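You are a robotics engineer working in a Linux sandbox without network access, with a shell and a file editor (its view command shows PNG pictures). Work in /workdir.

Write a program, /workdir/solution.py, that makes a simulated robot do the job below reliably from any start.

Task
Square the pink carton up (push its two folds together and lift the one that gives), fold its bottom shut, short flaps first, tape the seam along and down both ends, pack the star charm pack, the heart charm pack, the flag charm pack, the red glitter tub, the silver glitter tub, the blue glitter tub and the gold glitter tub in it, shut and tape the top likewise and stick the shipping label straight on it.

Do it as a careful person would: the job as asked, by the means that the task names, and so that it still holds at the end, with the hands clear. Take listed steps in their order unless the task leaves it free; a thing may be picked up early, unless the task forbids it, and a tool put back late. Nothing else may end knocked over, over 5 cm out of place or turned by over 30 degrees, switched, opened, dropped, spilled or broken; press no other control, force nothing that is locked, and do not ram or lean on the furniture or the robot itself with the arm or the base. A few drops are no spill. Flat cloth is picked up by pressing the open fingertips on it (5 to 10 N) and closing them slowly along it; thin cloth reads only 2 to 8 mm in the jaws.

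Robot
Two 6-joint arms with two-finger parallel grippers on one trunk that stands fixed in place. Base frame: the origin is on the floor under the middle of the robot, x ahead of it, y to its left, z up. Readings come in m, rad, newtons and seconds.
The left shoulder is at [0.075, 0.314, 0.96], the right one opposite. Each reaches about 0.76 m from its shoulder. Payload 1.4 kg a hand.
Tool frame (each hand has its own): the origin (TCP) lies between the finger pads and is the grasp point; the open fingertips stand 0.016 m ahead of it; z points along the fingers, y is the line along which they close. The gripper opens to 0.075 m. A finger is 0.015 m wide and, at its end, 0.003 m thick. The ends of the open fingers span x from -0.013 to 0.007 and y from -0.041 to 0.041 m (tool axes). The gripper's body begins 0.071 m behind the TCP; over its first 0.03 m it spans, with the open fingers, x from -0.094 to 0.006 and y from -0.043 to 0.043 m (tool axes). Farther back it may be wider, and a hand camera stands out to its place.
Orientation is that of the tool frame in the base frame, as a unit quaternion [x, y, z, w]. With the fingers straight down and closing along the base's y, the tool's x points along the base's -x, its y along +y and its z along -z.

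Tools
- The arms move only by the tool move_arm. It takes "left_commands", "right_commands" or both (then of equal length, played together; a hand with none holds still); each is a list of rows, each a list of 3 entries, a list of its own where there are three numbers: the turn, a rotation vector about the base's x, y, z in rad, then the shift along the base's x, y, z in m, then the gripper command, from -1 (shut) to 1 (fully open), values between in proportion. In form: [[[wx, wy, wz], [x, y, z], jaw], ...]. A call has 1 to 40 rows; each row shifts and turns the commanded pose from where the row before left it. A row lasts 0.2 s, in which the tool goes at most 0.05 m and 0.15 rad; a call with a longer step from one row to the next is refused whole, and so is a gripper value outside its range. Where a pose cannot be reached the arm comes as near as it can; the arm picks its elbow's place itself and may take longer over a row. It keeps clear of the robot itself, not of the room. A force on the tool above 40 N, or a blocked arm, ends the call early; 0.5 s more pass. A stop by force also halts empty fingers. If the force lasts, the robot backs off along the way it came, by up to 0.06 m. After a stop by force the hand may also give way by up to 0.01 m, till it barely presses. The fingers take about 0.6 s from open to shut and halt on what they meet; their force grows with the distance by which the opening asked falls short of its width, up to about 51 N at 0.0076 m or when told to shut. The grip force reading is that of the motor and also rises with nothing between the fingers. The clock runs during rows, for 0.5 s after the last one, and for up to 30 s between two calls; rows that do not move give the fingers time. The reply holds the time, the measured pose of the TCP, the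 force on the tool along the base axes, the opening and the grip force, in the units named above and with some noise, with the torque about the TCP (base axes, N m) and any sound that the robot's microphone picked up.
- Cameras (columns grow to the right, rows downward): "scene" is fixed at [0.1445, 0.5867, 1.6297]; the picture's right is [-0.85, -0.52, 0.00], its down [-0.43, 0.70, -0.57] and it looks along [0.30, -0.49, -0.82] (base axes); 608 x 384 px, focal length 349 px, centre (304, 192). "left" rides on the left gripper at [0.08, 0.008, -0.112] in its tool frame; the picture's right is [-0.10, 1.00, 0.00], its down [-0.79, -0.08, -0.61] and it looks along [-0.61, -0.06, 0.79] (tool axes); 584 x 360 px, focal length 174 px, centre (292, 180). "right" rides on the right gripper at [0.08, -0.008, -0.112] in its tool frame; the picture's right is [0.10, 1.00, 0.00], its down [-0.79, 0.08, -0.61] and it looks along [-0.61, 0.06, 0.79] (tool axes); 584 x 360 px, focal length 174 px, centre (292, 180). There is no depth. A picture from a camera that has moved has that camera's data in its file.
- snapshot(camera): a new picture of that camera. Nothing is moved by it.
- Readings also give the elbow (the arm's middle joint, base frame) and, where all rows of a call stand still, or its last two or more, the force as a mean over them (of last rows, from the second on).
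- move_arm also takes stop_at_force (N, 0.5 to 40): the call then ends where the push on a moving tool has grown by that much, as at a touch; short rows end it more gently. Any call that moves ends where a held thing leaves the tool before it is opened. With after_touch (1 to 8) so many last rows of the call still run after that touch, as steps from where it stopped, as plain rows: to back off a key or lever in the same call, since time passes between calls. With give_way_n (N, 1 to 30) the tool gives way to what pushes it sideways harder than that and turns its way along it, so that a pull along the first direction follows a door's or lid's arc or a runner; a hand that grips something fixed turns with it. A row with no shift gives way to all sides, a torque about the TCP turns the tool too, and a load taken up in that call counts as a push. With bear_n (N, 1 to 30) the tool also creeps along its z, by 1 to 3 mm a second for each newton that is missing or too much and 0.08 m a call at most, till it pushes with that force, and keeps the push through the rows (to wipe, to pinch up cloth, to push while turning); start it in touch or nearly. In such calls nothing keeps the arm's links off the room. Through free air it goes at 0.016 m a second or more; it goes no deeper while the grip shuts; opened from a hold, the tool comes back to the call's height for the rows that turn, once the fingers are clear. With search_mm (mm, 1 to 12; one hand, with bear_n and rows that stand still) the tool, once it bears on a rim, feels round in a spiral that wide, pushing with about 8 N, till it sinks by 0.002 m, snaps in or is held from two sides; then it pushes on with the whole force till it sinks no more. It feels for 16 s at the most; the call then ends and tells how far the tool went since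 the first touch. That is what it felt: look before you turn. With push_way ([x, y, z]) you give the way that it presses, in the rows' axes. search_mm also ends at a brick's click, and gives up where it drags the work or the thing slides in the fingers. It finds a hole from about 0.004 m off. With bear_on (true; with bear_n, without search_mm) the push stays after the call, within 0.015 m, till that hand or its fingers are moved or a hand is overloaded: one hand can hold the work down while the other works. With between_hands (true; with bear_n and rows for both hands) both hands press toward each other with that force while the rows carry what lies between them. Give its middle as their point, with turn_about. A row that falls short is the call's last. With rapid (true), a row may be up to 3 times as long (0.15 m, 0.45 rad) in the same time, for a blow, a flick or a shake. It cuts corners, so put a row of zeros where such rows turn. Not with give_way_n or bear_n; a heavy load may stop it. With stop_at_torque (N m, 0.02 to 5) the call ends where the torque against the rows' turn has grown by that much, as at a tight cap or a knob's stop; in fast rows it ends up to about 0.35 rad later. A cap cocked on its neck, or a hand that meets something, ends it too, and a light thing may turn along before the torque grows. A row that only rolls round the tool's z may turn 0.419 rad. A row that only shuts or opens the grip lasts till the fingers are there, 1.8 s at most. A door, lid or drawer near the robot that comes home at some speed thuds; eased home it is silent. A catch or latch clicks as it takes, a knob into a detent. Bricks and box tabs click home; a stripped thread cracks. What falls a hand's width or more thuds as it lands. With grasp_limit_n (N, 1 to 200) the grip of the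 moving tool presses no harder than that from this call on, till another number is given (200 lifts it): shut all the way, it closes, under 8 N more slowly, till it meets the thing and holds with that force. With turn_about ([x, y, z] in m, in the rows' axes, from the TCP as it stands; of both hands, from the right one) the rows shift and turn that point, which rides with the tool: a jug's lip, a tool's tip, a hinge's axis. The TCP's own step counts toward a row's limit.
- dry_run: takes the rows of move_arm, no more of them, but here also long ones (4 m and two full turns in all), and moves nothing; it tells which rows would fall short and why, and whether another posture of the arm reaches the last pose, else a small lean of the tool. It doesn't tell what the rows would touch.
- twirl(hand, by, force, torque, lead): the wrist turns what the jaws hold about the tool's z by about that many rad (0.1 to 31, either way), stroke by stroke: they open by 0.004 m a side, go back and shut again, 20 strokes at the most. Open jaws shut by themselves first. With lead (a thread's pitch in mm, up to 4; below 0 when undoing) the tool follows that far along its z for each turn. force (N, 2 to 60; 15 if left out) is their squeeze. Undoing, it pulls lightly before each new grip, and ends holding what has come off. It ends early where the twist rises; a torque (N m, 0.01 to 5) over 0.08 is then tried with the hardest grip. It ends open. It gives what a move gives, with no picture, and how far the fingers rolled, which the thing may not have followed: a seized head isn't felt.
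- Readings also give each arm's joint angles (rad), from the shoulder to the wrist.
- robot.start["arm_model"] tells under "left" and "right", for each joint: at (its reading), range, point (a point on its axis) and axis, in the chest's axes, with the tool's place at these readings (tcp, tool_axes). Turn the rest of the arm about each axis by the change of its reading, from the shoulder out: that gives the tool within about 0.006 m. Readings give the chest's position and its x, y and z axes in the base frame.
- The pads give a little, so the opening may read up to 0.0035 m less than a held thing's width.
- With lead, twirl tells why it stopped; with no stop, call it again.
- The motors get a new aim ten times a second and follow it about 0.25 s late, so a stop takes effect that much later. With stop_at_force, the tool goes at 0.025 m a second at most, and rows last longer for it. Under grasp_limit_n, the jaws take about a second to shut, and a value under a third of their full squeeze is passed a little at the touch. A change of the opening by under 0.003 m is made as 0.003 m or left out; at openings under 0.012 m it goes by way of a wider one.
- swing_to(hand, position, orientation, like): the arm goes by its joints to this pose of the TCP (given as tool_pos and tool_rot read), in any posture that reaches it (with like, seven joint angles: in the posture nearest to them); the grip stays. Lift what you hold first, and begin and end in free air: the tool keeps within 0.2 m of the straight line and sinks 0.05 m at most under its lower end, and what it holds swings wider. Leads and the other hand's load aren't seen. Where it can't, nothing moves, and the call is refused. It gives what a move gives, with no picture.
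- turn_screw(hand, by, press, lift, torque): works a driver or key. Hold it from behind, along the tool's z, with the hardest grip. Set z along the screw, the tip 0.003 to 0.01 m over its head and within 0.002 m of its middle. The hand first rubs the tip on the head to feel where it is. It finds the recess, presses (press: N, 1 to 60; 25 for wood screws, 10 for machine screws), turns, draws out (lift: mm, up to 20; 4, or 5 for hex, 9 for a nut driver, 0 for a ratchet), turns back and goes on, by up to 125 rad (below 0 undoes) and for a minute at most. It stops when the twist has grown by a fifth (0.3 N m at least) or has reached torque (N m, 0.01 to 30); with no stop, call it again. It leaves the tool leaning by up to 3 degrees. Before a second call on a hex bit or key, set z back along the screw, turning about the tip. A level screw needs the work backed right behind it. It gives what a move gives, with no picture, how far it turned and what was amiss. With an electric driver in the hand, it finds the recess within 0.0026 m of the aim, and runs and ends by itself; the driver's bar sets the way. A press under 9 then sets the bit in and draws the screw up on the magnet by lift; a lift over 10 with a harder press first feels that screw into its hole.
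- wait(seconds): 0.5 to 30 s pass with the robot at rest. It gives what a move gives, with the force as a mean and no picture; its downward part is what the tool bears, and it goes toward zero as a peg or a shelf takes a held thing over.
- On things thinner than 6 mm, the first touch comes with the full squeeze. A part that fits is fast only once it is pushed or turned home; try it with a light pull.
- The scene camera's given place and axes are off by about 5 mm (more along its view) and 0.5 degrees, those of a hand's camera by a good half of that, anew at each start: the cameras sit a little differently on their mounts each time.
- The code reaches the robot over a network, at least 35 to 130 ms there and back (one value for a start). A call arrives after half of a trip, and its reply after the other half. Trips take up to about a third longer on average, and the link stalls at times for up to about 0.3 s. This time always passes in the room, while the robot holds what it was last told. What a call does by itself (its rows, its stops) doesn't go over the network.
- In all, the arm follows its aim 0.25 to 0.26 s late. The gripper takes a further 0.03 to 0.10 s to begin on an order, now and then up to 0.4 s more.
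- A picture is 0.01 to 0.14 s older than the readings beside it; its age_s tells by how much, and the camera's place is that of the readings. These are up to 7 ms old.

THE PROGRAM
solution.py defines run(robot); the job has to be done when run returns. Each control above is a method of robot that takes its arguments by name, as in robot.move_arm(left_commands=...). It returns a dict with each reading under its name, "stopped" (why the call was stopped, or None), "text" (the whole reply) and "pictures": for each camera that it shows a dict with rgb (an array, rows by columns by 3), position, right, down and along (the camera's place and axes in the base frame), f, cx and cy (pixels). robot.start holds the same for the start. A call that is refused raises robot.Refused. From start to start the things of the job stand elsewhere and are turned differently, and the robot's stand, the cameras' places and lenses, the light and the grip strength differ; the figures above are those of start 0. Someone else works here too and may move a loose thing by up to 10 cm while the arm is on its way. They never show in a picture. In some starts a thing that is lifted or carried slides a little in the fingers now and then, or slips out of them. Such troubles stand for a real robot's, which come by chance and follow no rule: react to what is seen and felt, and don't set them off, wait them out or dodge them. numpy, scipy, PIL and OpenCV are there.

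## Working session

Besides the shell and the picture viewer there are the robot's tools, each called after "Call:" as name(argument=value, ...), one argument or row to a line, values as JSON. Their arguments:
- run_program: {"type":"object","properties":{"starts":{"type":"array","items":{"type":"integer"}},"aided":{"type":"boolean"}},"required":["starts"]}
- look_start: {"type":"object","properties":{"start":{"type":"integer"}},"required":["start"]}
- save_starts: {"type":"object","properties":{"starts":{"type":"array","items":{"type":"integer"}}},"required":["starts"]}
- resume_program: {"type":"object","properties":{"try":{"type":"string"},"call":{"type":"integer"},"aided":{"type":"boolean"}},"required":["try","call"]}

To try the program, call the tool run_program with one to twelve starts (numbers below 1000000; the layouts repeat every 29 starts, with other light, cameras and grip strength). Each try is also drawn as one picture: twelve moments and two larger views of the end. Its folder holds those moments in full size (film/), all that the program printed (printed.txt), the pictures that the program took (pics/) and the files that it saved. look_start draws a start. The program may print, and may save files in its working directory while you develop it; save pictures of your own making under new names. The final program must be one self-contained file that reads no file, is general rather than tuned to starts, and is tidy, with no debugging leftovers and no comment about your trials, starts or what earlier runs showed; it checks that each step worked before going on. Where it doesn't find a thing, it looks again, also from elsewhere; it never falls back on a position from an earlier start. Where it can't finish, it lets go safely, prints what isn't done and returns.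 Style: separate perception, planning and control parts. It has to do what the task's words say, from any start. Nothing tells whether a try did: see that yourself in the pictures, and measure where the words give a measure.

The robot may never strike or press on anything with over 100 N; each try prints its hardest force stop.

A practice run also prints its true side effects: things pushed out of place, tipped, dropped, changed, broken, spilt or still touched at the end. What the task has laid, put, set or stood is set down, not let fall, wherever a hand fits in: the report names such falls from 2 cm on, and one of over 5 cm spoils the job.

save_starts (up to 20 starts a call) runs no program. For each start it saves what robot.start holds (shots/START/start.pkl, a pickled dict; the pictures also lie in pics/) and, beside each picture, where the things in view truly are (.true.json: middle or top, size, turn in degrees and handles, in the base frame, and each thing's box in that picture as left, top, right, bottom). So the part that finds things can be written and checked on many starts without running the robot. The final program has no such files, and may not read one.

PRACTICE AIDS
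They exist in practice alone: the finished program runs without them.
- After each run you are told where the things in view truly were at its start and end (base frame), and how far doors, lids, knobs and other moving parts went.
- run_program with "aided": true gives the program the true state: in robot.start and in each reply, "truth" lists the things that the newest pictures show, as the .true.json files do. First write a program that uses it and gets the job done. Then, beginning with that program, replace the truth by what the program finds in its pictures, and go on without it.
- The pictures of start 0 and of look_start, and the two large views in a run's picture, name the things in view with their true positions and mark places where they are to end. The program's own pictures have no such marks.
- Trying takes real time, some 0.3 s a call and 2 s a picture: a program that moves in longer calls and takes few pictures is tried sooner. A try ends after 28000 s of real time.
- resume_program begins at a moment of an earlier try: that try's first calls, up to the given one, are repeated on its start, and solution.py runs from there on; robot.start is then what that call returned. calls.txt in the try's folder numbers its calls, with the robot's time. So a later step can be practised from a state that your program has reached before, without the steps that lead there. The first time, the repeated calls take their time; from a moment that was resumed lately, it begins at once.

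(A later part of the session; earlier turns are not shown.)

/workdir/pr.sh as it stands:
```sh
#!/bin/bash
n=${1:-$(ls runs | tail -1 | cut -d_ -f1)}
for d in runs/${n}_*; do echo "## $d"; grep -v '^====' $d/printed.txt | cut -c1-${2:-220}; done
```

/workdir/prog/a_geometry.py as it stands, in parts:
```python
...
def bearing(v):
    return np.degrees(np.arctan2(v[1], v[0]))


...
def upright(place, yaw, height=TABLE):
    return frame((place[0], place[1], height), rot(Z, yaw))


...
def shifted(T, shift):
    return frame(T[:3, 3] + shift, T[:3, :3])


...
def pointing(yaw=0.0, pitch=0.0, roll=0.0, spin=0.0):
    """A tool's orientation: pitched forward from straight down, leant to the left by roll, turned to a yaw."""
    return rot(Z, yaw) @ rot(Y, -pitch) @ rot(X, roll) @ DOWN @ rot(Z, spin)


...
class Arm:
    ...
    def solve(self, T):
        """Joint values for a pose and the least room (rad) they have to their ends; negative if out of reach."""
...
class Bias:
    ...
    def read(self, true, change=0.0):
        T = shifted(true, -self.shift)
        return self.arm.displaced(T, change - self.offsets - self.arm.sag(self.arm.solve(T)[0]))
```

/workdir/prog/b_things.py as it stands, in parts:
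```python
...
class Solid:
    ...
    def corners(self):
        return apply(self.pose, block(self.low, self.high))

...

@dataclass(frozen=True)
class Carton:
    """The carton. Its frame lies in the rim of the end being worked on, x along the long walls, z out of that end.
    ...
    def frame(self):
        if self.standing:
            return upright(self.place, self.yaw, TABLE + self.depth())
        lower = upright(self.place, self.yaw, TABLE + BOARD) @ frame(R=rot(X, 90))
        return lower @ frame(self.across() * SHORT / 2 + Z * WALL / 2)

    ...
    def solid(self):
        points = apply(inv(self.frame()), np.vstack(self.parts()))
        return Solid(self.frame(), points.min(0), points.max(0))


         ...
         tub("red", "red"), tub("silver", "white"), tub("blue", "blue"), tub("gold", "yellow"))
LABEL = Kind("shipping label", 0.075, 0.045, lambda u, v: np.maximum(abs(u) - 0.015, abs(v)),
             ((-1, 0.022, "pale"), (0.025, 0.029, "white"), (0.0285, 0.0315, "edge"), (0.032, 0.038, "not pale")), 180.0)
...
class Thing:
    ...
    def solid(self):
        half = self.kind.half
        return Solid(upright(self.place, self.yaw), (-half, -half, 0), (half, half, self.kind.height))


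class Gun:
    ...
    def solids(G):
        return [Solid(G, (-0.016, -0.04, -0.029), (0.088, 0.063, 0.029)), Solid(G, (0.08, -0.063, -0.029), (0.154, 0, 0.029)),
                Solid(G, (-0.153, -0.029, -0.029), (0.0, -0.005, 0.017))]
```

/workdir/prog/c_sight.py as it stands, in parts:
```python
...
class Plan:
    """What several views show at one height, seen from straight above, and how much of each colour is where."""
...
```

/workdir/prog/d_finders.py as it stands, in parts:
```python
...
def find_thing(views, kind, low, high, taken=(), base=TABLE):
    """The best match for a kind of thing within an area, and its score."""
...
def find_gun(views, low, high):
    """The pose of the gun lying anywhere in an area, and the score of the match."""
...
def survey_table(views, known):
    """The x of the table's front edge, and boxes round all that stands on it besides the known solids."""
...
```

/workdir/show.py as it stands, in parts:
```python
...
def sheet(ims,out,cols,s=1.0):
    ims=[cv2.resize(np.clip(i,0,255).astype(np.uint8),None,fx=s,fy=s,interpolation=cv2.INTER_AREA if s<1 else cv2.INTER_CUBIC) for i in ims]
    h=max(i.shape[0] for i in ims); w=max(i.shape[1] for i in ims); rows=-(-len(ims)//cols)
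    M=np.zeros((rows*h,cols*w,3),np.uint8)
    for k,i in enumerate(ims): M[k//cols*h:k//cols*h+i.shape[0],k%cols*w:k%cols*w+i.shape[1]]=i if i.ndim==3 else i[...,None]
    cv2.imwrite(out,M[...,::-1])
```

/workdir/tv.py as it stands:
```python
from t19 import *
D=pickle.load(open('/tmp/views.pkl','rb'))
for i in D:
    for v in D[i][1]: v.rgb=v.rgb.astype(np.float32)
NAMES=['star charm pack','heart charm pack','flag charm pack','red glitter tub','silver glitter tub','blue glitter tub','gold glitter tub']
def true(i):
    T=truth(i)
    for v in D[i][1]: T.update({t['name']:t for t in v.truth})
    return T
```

View /workdir/v/a.png

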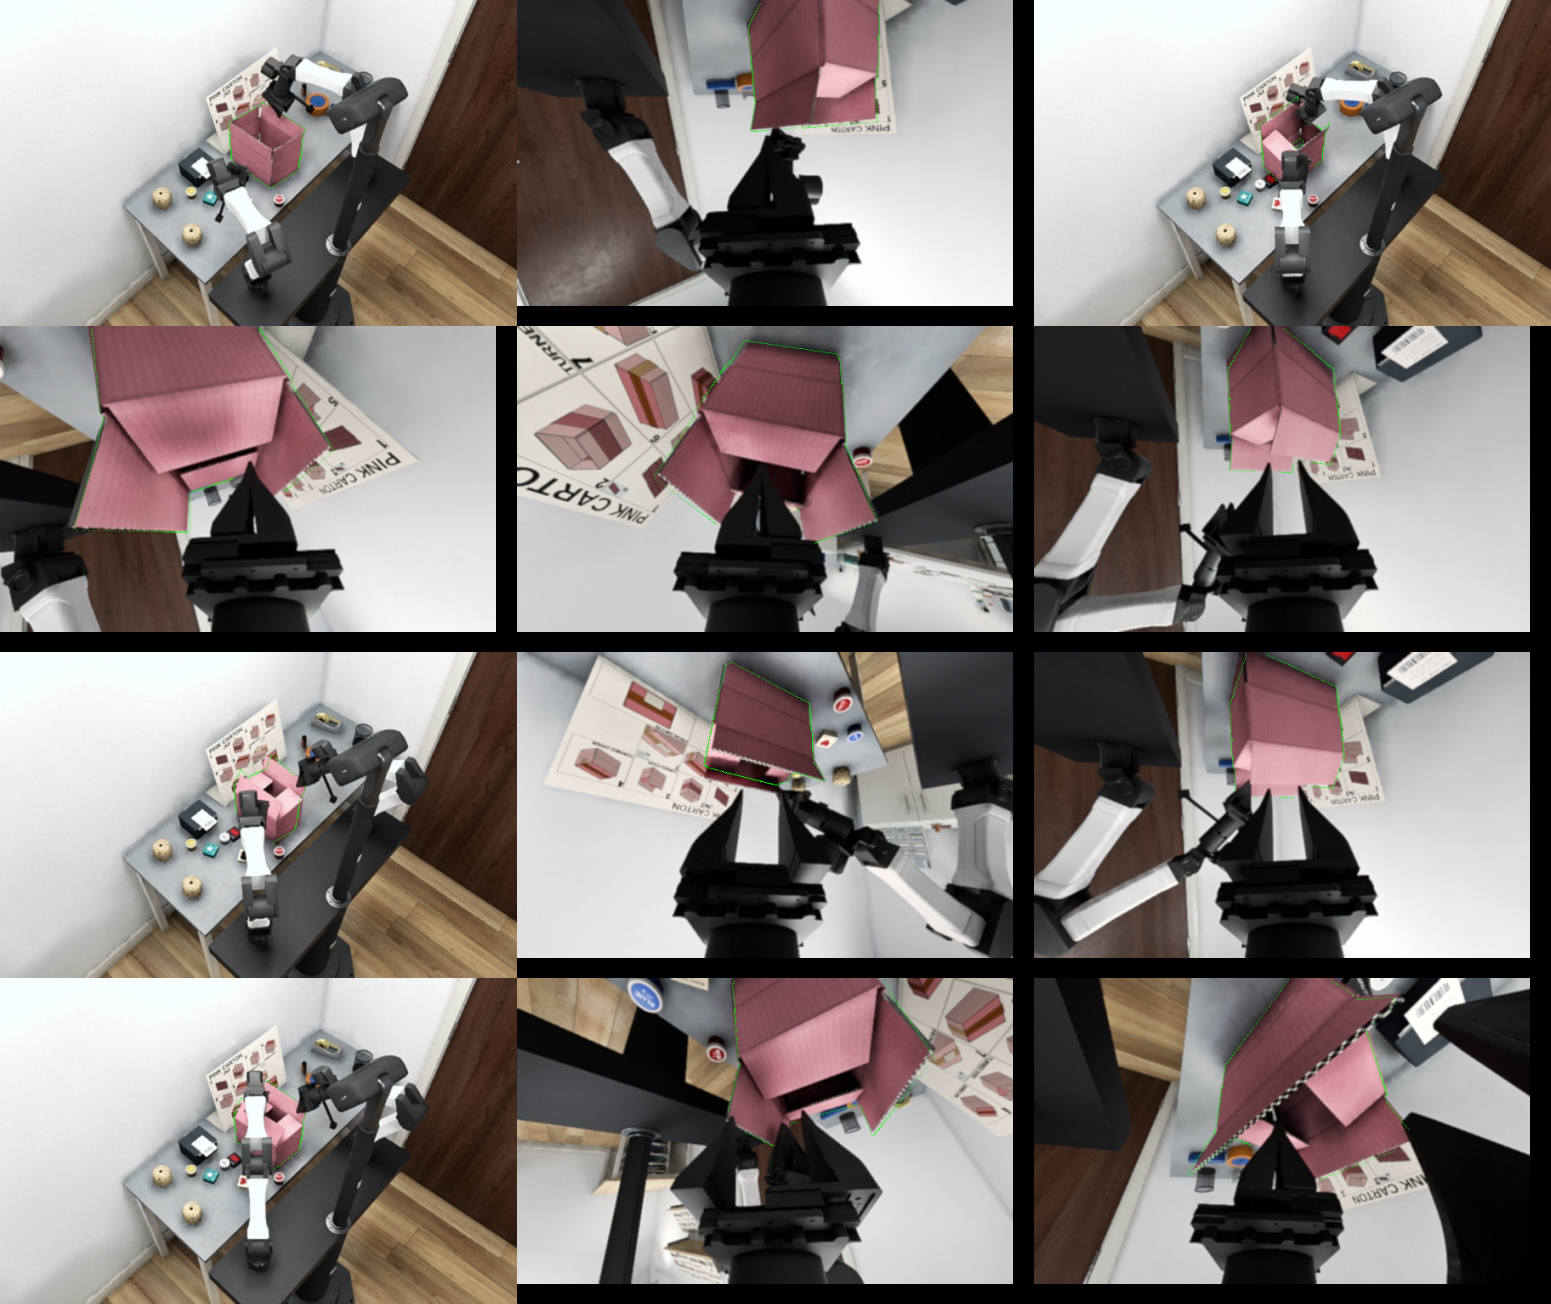

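```bash
cd /workdir; for n in 018 022 024 031 032 037; do for f in runs/${n}_*/solution.py; do echo "## $f"; tail -n +4 $f | cut -c1-300; done; done 2>/dev/null; ./pr.sh 024 230 | head -50; cat t21.py t23.py | cut -c1-260
```

```text
## runs/018_start6/solution.py
    g=Dev(robot); g.look('scene'); W=walls(g); print(W)
    hold_flap(g,'left',*W['left'])
    g.move(right=[0.0,shifted(g.aim('right'),0.05*Z)],hold=2); g.look('scene'); g.log('let go')
    p,n=W['near']
    def P(a,s=0.055,out=0.002,pitch=22): return tip(flap(p,n,a,s,0,out)[0],at=(-0.006,0),pitch=pitch)
    g.move(right=[(shifted(P(0,0.11,0.03),0*Z),-1),P(0,0.055,0.015)]); g.look('right'); g.log('ready')
    def fold(a0,a1,hold):
        g.move(right=[P(a) for a in np.linspace(a0,a1,5)],speed=0.08)
        if hold: g.wait(hold)
        g.look('right'); g.log(f'at{a1}')
        g.move(right=[P(a,out=0.004) for a in np.linspace(a1,15,4)],speed=0.12); g.look('right'); g.log('back')
    fold(0,90,0); g.wait(4); g.look('right'); g.log('later')
    fold(25,90,0); fold(25,90,10); fold(25,115,0); fold(25,135,0)
    pad()
## runs/022_start6/solution.py
    g=Dev(robot); g.move(right=shifted(g.aim('right'),0.005*Z)); g.look('left'); b=box_near(g,-90); print(vars(b))
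    ramp_fold(g,b,'near',135,a0=30,pitch=20,t=0)
    b=box_near(g,-90)
    g.move(right=frame([0.42,-0.23,1.03],tool([0,0,0],pitch=25)[:3,:3]))
    ramp_fold(g,b,'far',135,a0=20,pitch=20,t=0)
    g.look('scene'); g.log('end'); pad()
## runs/024_start6/solution.py
    g=Dev(robot); g.look('left'); b=box_near(g,-90); goal=Box([0.42,-0.14],0,b.shear)
    g.move(right=frame([0.4,-0.27,1.03],tool([0,0,0],pitch=25)[:3,:3]))
    turn_box(g,b,goal)
    b=goal if 'fake' in os.getcwd() else box_near(g,0); print(vars(b))
    shut_long(g,b)
    pad()
## runs/031_start6/solution.py
    g=Dev(robot); g.look('left'); b=known(g,Box([0.412,-0.141],-1,-2.6)); b.rim=0.917; print(vars(b)); g.memo['b']=b
    take_over(g,b); GT=fetch(g,b); g.log('gun')
    P=seam_path(b); s,z,th,a=P[0]
    A=gun_leg(g,b,s+0.03,0.02,th-20)[0]
    g.move(right=g.way('right',gun_leg(g,b,s,0.08,40)[0])); g.move(right=[A,gun_leg(g,b,s+0.012,z,th-2)[0]],speed=0.1); g.correct('right'); g.look('scene'); g.look('right'); g.log('ready'); g.tell('gun')
    for i,p in enumerate(P[:11]):
        g.track(right=[gun_leg(g,b,*p,F=4)],speed=0.05); g.hands['right'].trim*=0.5
        if i in (0,3,7,10): g.look('left'); g.look('scene'); g.log(f'p{i}'); g.tell('tape')
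    pad()
## runs/032_start6/solution.py
    g=Dev(robot); g.look('left'); b=known(g,Box([0.403,-0.140],0,2)); b.rim=0.917; print(vars(b)); g.memo['b']=b; g.solids=box_solids(b,0.005,0)
    P=seam_path(b); s,z,th,a=P[0]
    A=gun_leg(g,b,s+0.03,0.02,th-20)[0]
    q=ARMS['right'].solve(A)[0]; q[0]-=0.5; S=ARMS['right'].pose(q)
    g.move(right=g.way('right',S,gun_load(g))); g.look('right'); g.look('scene'); g.log('side'); gun_state(g,b)
    g.move(right=g.sweep('right',A)+[gun_leg(g,b,s+0.012,z,th-2)[0]],speed=0.1); g.correct('right'); g.look('scene'); g.look('right'); g.log('ready'); gun_state(g,b)
    for i,p in enumerate(P[:10]):
        g.track(right=[gun_leg(g,b,*p,F=4)],speed=0.05); g.hands['right'].trim*=0.5
        if i in (0,3,7,9): g.look('left'); g.look('scene'); g.log(f'p{i}'); gun_state(g,b); g.tell('tape ')
    pad()
## runs/037_start6/solution.py
    g=Dev(robot); g.look('left'); b=known(g,Box([0.497,-0.145],-2,1)); b.rim=0.917; g.memo['b']=b; g.solids=box_solids(b,0.005,0)
    gun_back(g)
    E=frame([*b.c,TABLE],rot(Z,b.yaw*D))@frame([-LONG/2-0.002,0,0])
    tumble(g,E,0.179)
    pad()
## runs/024_start6
resumed True
[140.5] grip   r(372,-123,958) e(-7,1,-11) F(-2,-1,0) P(-17,-20,46) | C[0.52, -0.144, 0.876] y81 t94 bbf=-20 bw=93 fbf=-1 lbf=77 lw=87 rbf=73 rw=87
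[146.7] turned r(400,-232,957) e(-16,1,-12) F(-5,0,-2) P(0,-11,43) | C[0.517, -0.139, 0.866] y84 t90 bbf=-19 bw=93 fbf=-1 lbf=77 lw=87 rbf=73
[147.9] free   r(418,-245,999) e(1,1,-13) F(1,0,-1) P(-6,-14,55) | C[0.517, -0.139, 0.866] y84 t90 bbf=-19 bw=93 fbf=-1 lbf=77 lw=87 rbf=73
{'c': array([ 0.442 , -0.1274]), 'yaw': -96.0, 'shear': -2.799999999999997, 'rim': 0.917}
UNREACHABLE left [ 0.378 -0.011  1.012] [ 0.66  0.66  0.82  1.58  1.02 -1.61] -0.05
UNREACHABLE right [ 0.321 -0.081  0.999] [0.82 0.11 1.64 1.33 2.03 2.13] -0.07
STOP None [('right hand o', 'row 11 (row 11: the arm would meet the other arm; short by 0.004 m and 0.035 rad)')]
[151.2] ready  l(378,5,1016) e(0,0,0) F(-3,3,-3) P(0,0,0) r(331,-103,986) e(0,0,0) F(3,3,1) P(0,0,0) | C[0.491, -0.15, 0.866] y76 t90 bbf=-19 btf=1 bw=93 fbf=-1 lbf=77 lw=87 rbf=73 rw=87
UNREACHABLE left [ 0.39  -0.013  1.028] [ 0.66  0.66  0.76  1.55  1.04 -1.5 ] -0.02
UNREACHABLE right [ 0.352 -0.083  0.99 ] [0.76 0.1  1.71 1.16 2.05 2.06] -0.0
STOP None [('left hand ou', 'row 1 (row 1: the arm would meet the other arm; short by 0.016 m and 0.035 rad)'), ('right hand o', 'row 1 (row 1: the arm would meet the other arm; short by 0.004 m and 0.052 rad)')]
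UNREACHABLE left [ 0.385 -0.011  1.027] [ 0.66  0.66  0.77  1.57  1.04 -1.52] -0.04
UNREACHABLE right [ 0.367 -0.083  0.99 ] [0.74 0.14 1.67 1.15 2.07 2.09] -0.03
STOP None [('left hand ou', 'row 1 (row 1: the arm would meet the other arm; short by 0.015 m and 0.035 rad)'), ('right hand o', 'row 1 (row 1: the arm would meet the other arm; short by 0.003 m and 0.052 rad)')]
[152.8] at20   l(374,8,1016) e(0,0,0) F(-6,4,-4) P(0,0,0) r(332,-103,986) e(0,0,0) F(3,2,2) P(0,0,0) | C[0.491, -0.15, 0.866] y76 t90 bbf=-19 btf=1 bw=93 fbf=-1 lbf=77 lw=87 rbf=73 rw=87
UNREACHABLE left [ 0.384 -0.012  1.026] [ 0.66  0.65  0.77  1.57  1.04 -1.52] -0.03
UNREACHABLE right [ 0.383 -0.083  0.984] [0.72 0.18 1.66 1.11 2.08 2.09] -0.04
STOP None [('left hand ou', 'row 1 (row 1: the arm would meet the other arm; short by 0.016 m and 0.035 rad)'), ('right hand o', 'row 1 (row 1: the arm would meet the other arm; short by 0.005 m and 0.052 rad)')]
UNREACHABLE left [ 0.383 -0.012  1.025] [ 0.66  0.65  0.79  1.56  1.04 -1.52] -0.02
UNREACHABLE right [ 0.391 -0.083  0.976] [0.7  0.2  1.66 1.08 2.08 2.08] -0.02
STOP None [('left hand ou', 'row 1 (row 1: the arm would meet the other arm; short by 0.016 m and 0.035 rad)'), ('right hand o', 'row 1 (row 1: the arm would meet the other arm; short by 0.006 m and 0.052 rad)')]
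[154.4] at55   l(374,8,1016) e(0,0,0) F(-4,2,-3) P(0,0,0) r(332,-103,986) e(0,0,0) F(3,2,1) P(0,0,0) | C[0.491, -0.15, 0.866] y76 t90 bbf=-19 btf=1 bw=93 fbf=-1 lbf=77 lw=87 rbf=73 rw=87
UNREACHABLE left [ 0.382 -0.011  1.024] [ 0.66  0.64  0.8   1.55  1.04 -1.52] -0.01
UNREACHABLE right [ 0.397 -0.084  0.967] [0.69 0.22 1.68 1.04 2.08 2.06] -0.0
STOP None [('left hand ou', 'row 1 (row 1: the arm would meet the other arm; short by 0.015 m and 0.035 rad)'), ('right hand o', 'row 1 (row 1: the arm would meet the other arm; short by 0.006 m and 0.052 rad)')]
UNREACHABLE left [ 0.382 -0.012  1.024] [ 0.66  0.64  0.81  1.54  1.04 -1.52] -0.01
UNREACHABLE right [ 0.406 -0.082  0.956] [0.69 0.25 1.7  0.99 2.1  2.1 ] -0.05
STOP None [('left hand ou', 'row 1 (row 1: the arm would meet the other arm; short by 0.014 m and 0.035 rad)'), ('right hand o', 'row 1 (row 1: the arm would meet the other arm; short by 0.007 m and 0.052 rad)')]
[156.1] at82   l(375,8,1016) e(0,0,0) F(-4,3,-2) P(0,0,0) r(332,-103,986) e(0,0,0) F(1,3,1) P(0,0,0) | C[0.491, -0.15, 0.866] y76 t90 bbf=-19 btf=1 bw=93 fbf=-1 lbf=77 lw=87 rbf=73 rw=87
UNREACHABLE left [ 0.382 -0.012  1.023] [ 0.66  0.64  0.82  1.54  1.04 -1.52] -0.01
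UNREACHABLE right [ 0.407 -0.083  0.949] [0.69 0.25 1.72 0.96 2.1  2.1 ] -0.04
STOP None [('left hand ou', 'row 1 (row 1: the arm would meet the other arm; short by 0.016 m and 0.035 rad)'), ('right hand o', 'row 1 (row 1: the arm would meet the other arm; short by 0.007 m and 0.052 rad)')]
[157.0] at91   l(375,8,1016) e(0,0,0) F(-4,2,-2) P(0,0,0) r(332,-103,986) e(0,0,0) F(2,2,1) P(0,0,0) | C[0.491, -0.15, 0.866] y76 t90 bbf=-19 btf=1 bw=93 fbf=-1 lbf=77 lw=87 rbf=73 rw=87
UNREACHABLE left [ 0.397 -0.023  1.01 ] [ 0.65  0.86  0.49  1.73  1.   -1.64] -0.19
STOP None [('left hand ou', 'row 1 (row 1: joint 4 at its end (1 is at the shoulder); short by 0.025 m and 0.087 rad)')]
UNREACHABLE left [ 0.409 -0.034  1.005] [ 0.65  1.    0.24  1.82  1.   -1.67] -0.13
STOP None [('left hand ou', 'row 1 (row 1: joint 4 at its end (1 is at the shoulder); short by 0.029 m and 0.122 rad)')]
[159.3] hold   l(389,-8,1008) e(0,0,0) F(-6,4,-4) P(0,0,0) r(332,-103,986) e(0,0,0) F(-2,-2,-2) P(0,0,0) | C[0.491, -0.15, 0.866] y76 t90 bbf=-19 bw=93 fbf=-1 lbf=77 rbf=73 rw=87
UNREACHABLE right [ 0.408 -0.082  0.99 ] [0.69 0.25 1.57 1.12 2.11 2.11] -0.05
STOP None [('right hand o', 'row 2 (row 2: the arm would meet the other arm; short by 0.014 m and 0.105 rad)')]
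[160.3] alone  l(390,-8,1008) e(0,0,0) F(-5,3,-2) P(0,0,0) r(351,-100,986) e(0,0,0) F(-2,-3,-2) P(0,0,0) | C[0.491, -0.15, 0.866] y76 t90 bbf=-19 bw=93 fbf=-1 lbf=77 rbf=73 rw=87
                                                                                                                                                                                                                                      
from tv import *
ims=[]
for i in STARTS:
    op,V,c=D[i]; T=true(i); t0=time.time(); txt=''
    for kind in GOODS+(LABEL,):
        th,sc=find_thing(V,kind,(0.22,-0.3),(0.8,0.4)); t=T[kind.name]; e=(th.place-t['centre'][:2])*1e3
        txt+=f' | {e[0]:4.0f}{e[1]:4.0f}'+(f'{wrap(th.yaw-t["yaw"]-90,kind.symmetry):4.0f}' if kind.symmetry else '')+f' {sc:.2f}'
        txt+='/%.2f'%find_thing(V,kind,(0.22,-0.3),(0.8,0.4),[th.place+d for d in [(0,0)]+([(.03,0),(-.03,0),(0,.03),(0,-.03)] if kind is LABEL else [])])[1]
    print(f'{i:2d}',txt,round(time.time()-t0,1))
    ims.append(Plan(V,(0.15,-0.85),(0.85,0.45),0.766,0.0025).rgb[::-1,::-1]*150)
sheet(ims,'v/a.png',3)
from tv import *
ims=[]
for i in STARTS:
    op,V,c=D[i]; T=true(i); t0=time.time(); f=flat(i)
    g=search_carton(V[:1],Carton(vec(0.45,-0.18),-90,88,False),0.16,22.5); g2,ft=fit_carton(V[:1],g,0,0)
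    G,sc=find_gun(V,(0.3,-0.8),(0.75,-0.25)); t=T.get('blue tape gun')
    fl,s2=find_thing(V,GOODS[2],(0.22,-0.3),(0.8,0.4))
    known=[c.solid()]+Gun.solids(G)+[Thing(k,np.array(T[k.name]['centre'][:2]),T[k.name]['yaw']).solid() for k in GOODS]
    front,S=survey_table(V,known)
    print(i,'front %.3f'%front,end=''); (i,(g.place-f.place)*1e3,round(g.yaw-f.yaw),(g2.place-f.place)*1e3,round(ft.agreement,2),'gun',round(sc,2),G[:2,3]*1e3,round(bearing(G[:,0])),t and ((G[:2,3]-t['centre'][:2])*1e3,round(bearing(G[:,0])-t['yaw'],1)),'flag'
    p=Plan(V,(0.15,-0.95),(0.9,0.6),0.74,0.004); im=np.ascontiguousarray(p.rgb*150)
    print('    ',[(s.corners().min(0)[:2].round(2).tolist(),s.corners().max(0)[:2].round(2).tolist()) for s in S if s.high[2]>0.2],len(S))
    im[int((front-.15)/.004)]=(255,0,0); ims.append(im[::-1,::-1])
sheet(ims,'v/a.png',3)
```

```bash
cd /workdir; cat > t26.py <<'E'
from tv import *
ims=[]; W={}
for i in STARTS:
    op,V,c=D[i]; T=true(i)
    G,sc=find_gun(V,(0.3,-0.8),(0.75,-0.25))
    goods=[Thing(k,np.array(T[k.name]['centre'][:2]),T[k.name]['yaw']) for k in GOODS]
    front,S=survey_table(V,[c.solid()]+Gun.solids(G)+[g.solid() for g in goods])
    W[i]=(c,G,goods,front,S,find_thing(V,LABEL,(0.5,-0.15),(0.8,0.3))[0])
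    p=Plan(V,(0.15,-0.95),(0.9,0.45),0.74,0.003); im=np.ascontiguousarray(p.rgb*150)
    for s in S+Gun.solids(G)+[c.solid()]:
        cv2.polylines(im,[cv2.convexHull(np.int32(((s.corners()[:,:2]-[0.15,-0.95])/0.003)[:,::-1]))],True,(0,255,0))
    im[int((front-.15)/.003)]=(255,0,0); ims.append(im[::-1,::-1])
    print(i,round(front,2),'gun',G[:2,3]*1e3,round(bearing(G[:,0])),'carton',np.array(c.place)*1e3,round(c.yaw+90),[(k,t.get('centre')) for k,t in T.items() if 'carton' not in k and k not in NAMES+['shipping label','blue tape gun'] and 'goal' not in k] if i<2 else '')
pickle.dump(W,open('worlds.pkl','wb'))
sheet(ims,'v/a.png',3)
E
rm -f v/a.png; python3 t26.py
```

```text
0 0.29 gun [470.5 -424.0] 10 carton [514.3 -90.1] -5 [('ball of twine', [0.45, 0.4, 0.775]), ('pen pot', [0.44, -0.695, 0.789]), ('label feeder', [0.657, 0.154, 0.777]), ('tape dispenser', [0.64, -0.68, 0.776])]
1 0.33 gun [544.2 -623.4] 11 carton [522.9 -234.2] 0 [('ball of twine', [0.5, 0.25, 0.775]), ('label feeder', [0.711, 0.02, 0.777])]
4 0.23 gun [528.6 -645.8] -7 carton [453.2 -229.5] -19 
6 0.24 gun [443.6 -575.8] 10 carton [422.7 -186.1] 0 
7 0.21 gun [431.6 -632.7] 4 carton [332.6 -264.0] 14 
8 0.37 gun [608.3 -645.2] 3 carton [481.7 -243.3] 7 
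10 0.33 gun [542.3 -525.7] 10 carton [522.3 -135.4] 0 
14 0.33 gun [536.4 -698.9] 4 carton [546.0 -274.1] -14 
19 0.33 gun [532.2 -578.3] 6 carton [520.0 -220.3] 7 
20 0.33 gun [533.1 -644.2] 16 carton [532.6 -274.0] 3 
24 0.37 gun [666.7 -642.8] -3 carton [501.2 -234.6] -2 
28 0.29 gun [535.2 -593.8] -6 carton [398.7 -203.2] 17 Traceback (most recent call last):
  File "/workdir/t26.py", line 14, in <module>
    pickle.dump(W,open('worlds.pkl','wb'))
    ~~~~~~~~~~~^^^^^^^^^^^^^^^^^^^^^^^^^^^
_pickle.PicklingError: Can't pickle <function <lambda> at 0x7f33d917df80>: attribute lookup <lambda> on b_things failed
```

View /workdir/v/a.png

```text
The path /workdir/v/a.png does not exist. Please provide a valid path.
```

```bash
cd /workdir; python3 - <<'E'
import re
s=open('prog/b_things.py').read()
s=s.replace('''@dataclass(frozen=True)
class Kind:''','''def oblong(u, v):
    return np.maximum(abs(u) - 0.015, abs(v))


@dataclass(frozen=True)
class Kind:''').replace("0.045, lambda u, v: np.maximum(abs(u) - 0.015, abs(v)),","0.045, oblong,")
open('prog/b_things.py','w').write(s)
E
python3 t26.py >/dev/null
```

```text
(no output)
```

View /workdir/v/a.png

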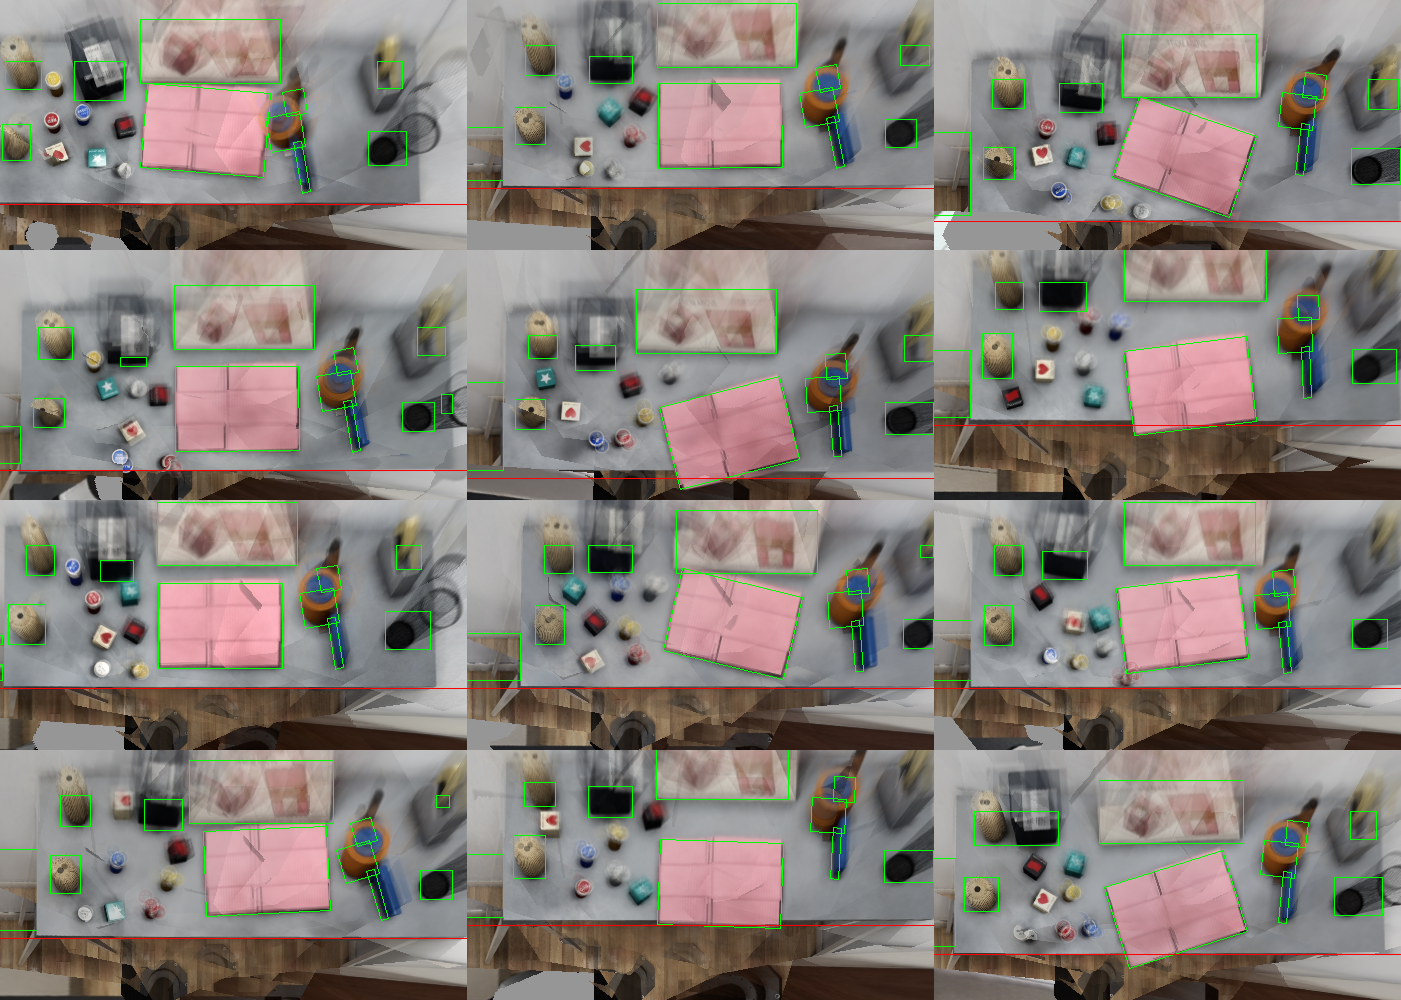

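```bash
cd /workdir; cat > t27.py <<'E'
import sys; sys.path.insert(0,'prog')
from e_routes import *
a=ARMS['right']
def room(G,R): return min(a.solve(shifted(G@frame((-0.055,-0.017,-0.006),R),dz*Z))[1] for dz in (0,0.08))
for y in (-0.5,-0.58,-0.66,-0.74):
  for x in (0.28,0.34,0.40,0.46):
    out=[]
    for psi in (15,25,35,45,55,65,75):
        G=upright((x,y),psi,Gun.HEIGHT)@frame((0.055,0.017,0))
        out.append('%5.2f/%5.2f'%(room(G,pointing(180,-28)),max(room(G,pointing(0,p)) for p in (0,15,30))))
    print(y,x,' '.join(out))
E
python3 t27.py
```

```text
-0.5 0.28  0.29/ 0.78  0.50/ 0.79  0.69/ 0.75  0.71/ 0.68  0.60/ 0.51  0.50/ 0.33  0.41/ 0.15
-0.5 0.34  0.08/ 0.87  0.29/ 0.87  0.50/ 0.78  0.69/ 0.69  0.61/ 0.61  0.49/ 0.43  0.37/ 0.25
-0.5 0.4 -0.08/ 1.01  0.13/ 0.97  0.34/ 0.85  0.54/ 0.67  0.59/ 0.60  0.44/ 0.50  0.30/ 0.33
-0.5 0.46 -0.21/ 1.03  0.01/ 0.92  0.22/ 0.80  0.42/ 0.66  0.53/ 0.52  0.35/ 0.47  0.16/ 0.38
-0.58 0.28  0.41/ 0.81  0.60/ 0.72  0.64/ 0.67  0.51/ 0.49  0.39/ 0.32  0.27/ 0.14  0.17/-0.05
-0.58 0.34  0.23/ 0.92  0.43/ 0.76  0.63/ 0.64  0.52/ 0.60  0.37/ 0.42  0.23/ 0.25  0.10/ 0.07
-0.58 0.4  0.07/ 0.90  0.28/ 0.78  0.49/ 0.64  0.49/ 0.50  0.32/ 0.50  0.14/ 0.33 -0.09/ 0.16
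-0.58 0.46 -0.05/ 0.84  0.16/ 0.71  0.37/ 0.57  0.42/ 0.40  0.19/ 0.30 -0.15/ 0.34 -0.33/ 0.23
-0.66 0.28  0.48/ 0.69  0.56/ 0.56  0.40/ 0.53  0.23/ 0.35  0.07/ 0.18 -0.13/-0.01 -0.16/-0.19
-0.66 0.34  0.33/ 0.70  0.53/ 0.56  0.40/ 0.44  0.20/ 0.45 -0.04/ 0.28 -0.20/ 0.10 -0.35/-0.08
-0.66 0.4  0.19/ 0.67  0.39/ 0.51  0.35/ 0.34  0.08/ 0.27 -0.23/ 0.31 -0.42/ 0.20 -0.59/ 0.02
-0.66 0.46  0.07/ 0.54  0.28/ 0.34  0.19/-0.12 -0.27/-0.23 -0.48/-0.20 -0.68/-0.14 -0.88/ 0.04
-0.74 0.28  0.44/ 0.41  0.21/ 0.28 -0.15/ 0.31 -0.33/ 0.25 -0.51/ 0.07 -0.66/-0.11 -0.80/-0.29
-0.74 0.34  0.40/ 0.37  0.15/ 0.14 -0.26/-0.10 -0.46/ 0.13 -0.65/ 0.18 -0.83/-0.01 -0.98/-0.19
-0.74 0.4  0.28/-0.14 -0.20/-0.26 -0.41/-0.37 -0.63/-0.34 -0.84/-0.28 -1.04/-0.22 -1.22/-0.17
-0.74 0.46 -0.18/-0.39 -0.40/-0.51 -0.63/-0.64 -0.86/-0.69 -1.09/-0.62 -1.31/-0.56 -1.51/-0.50
```

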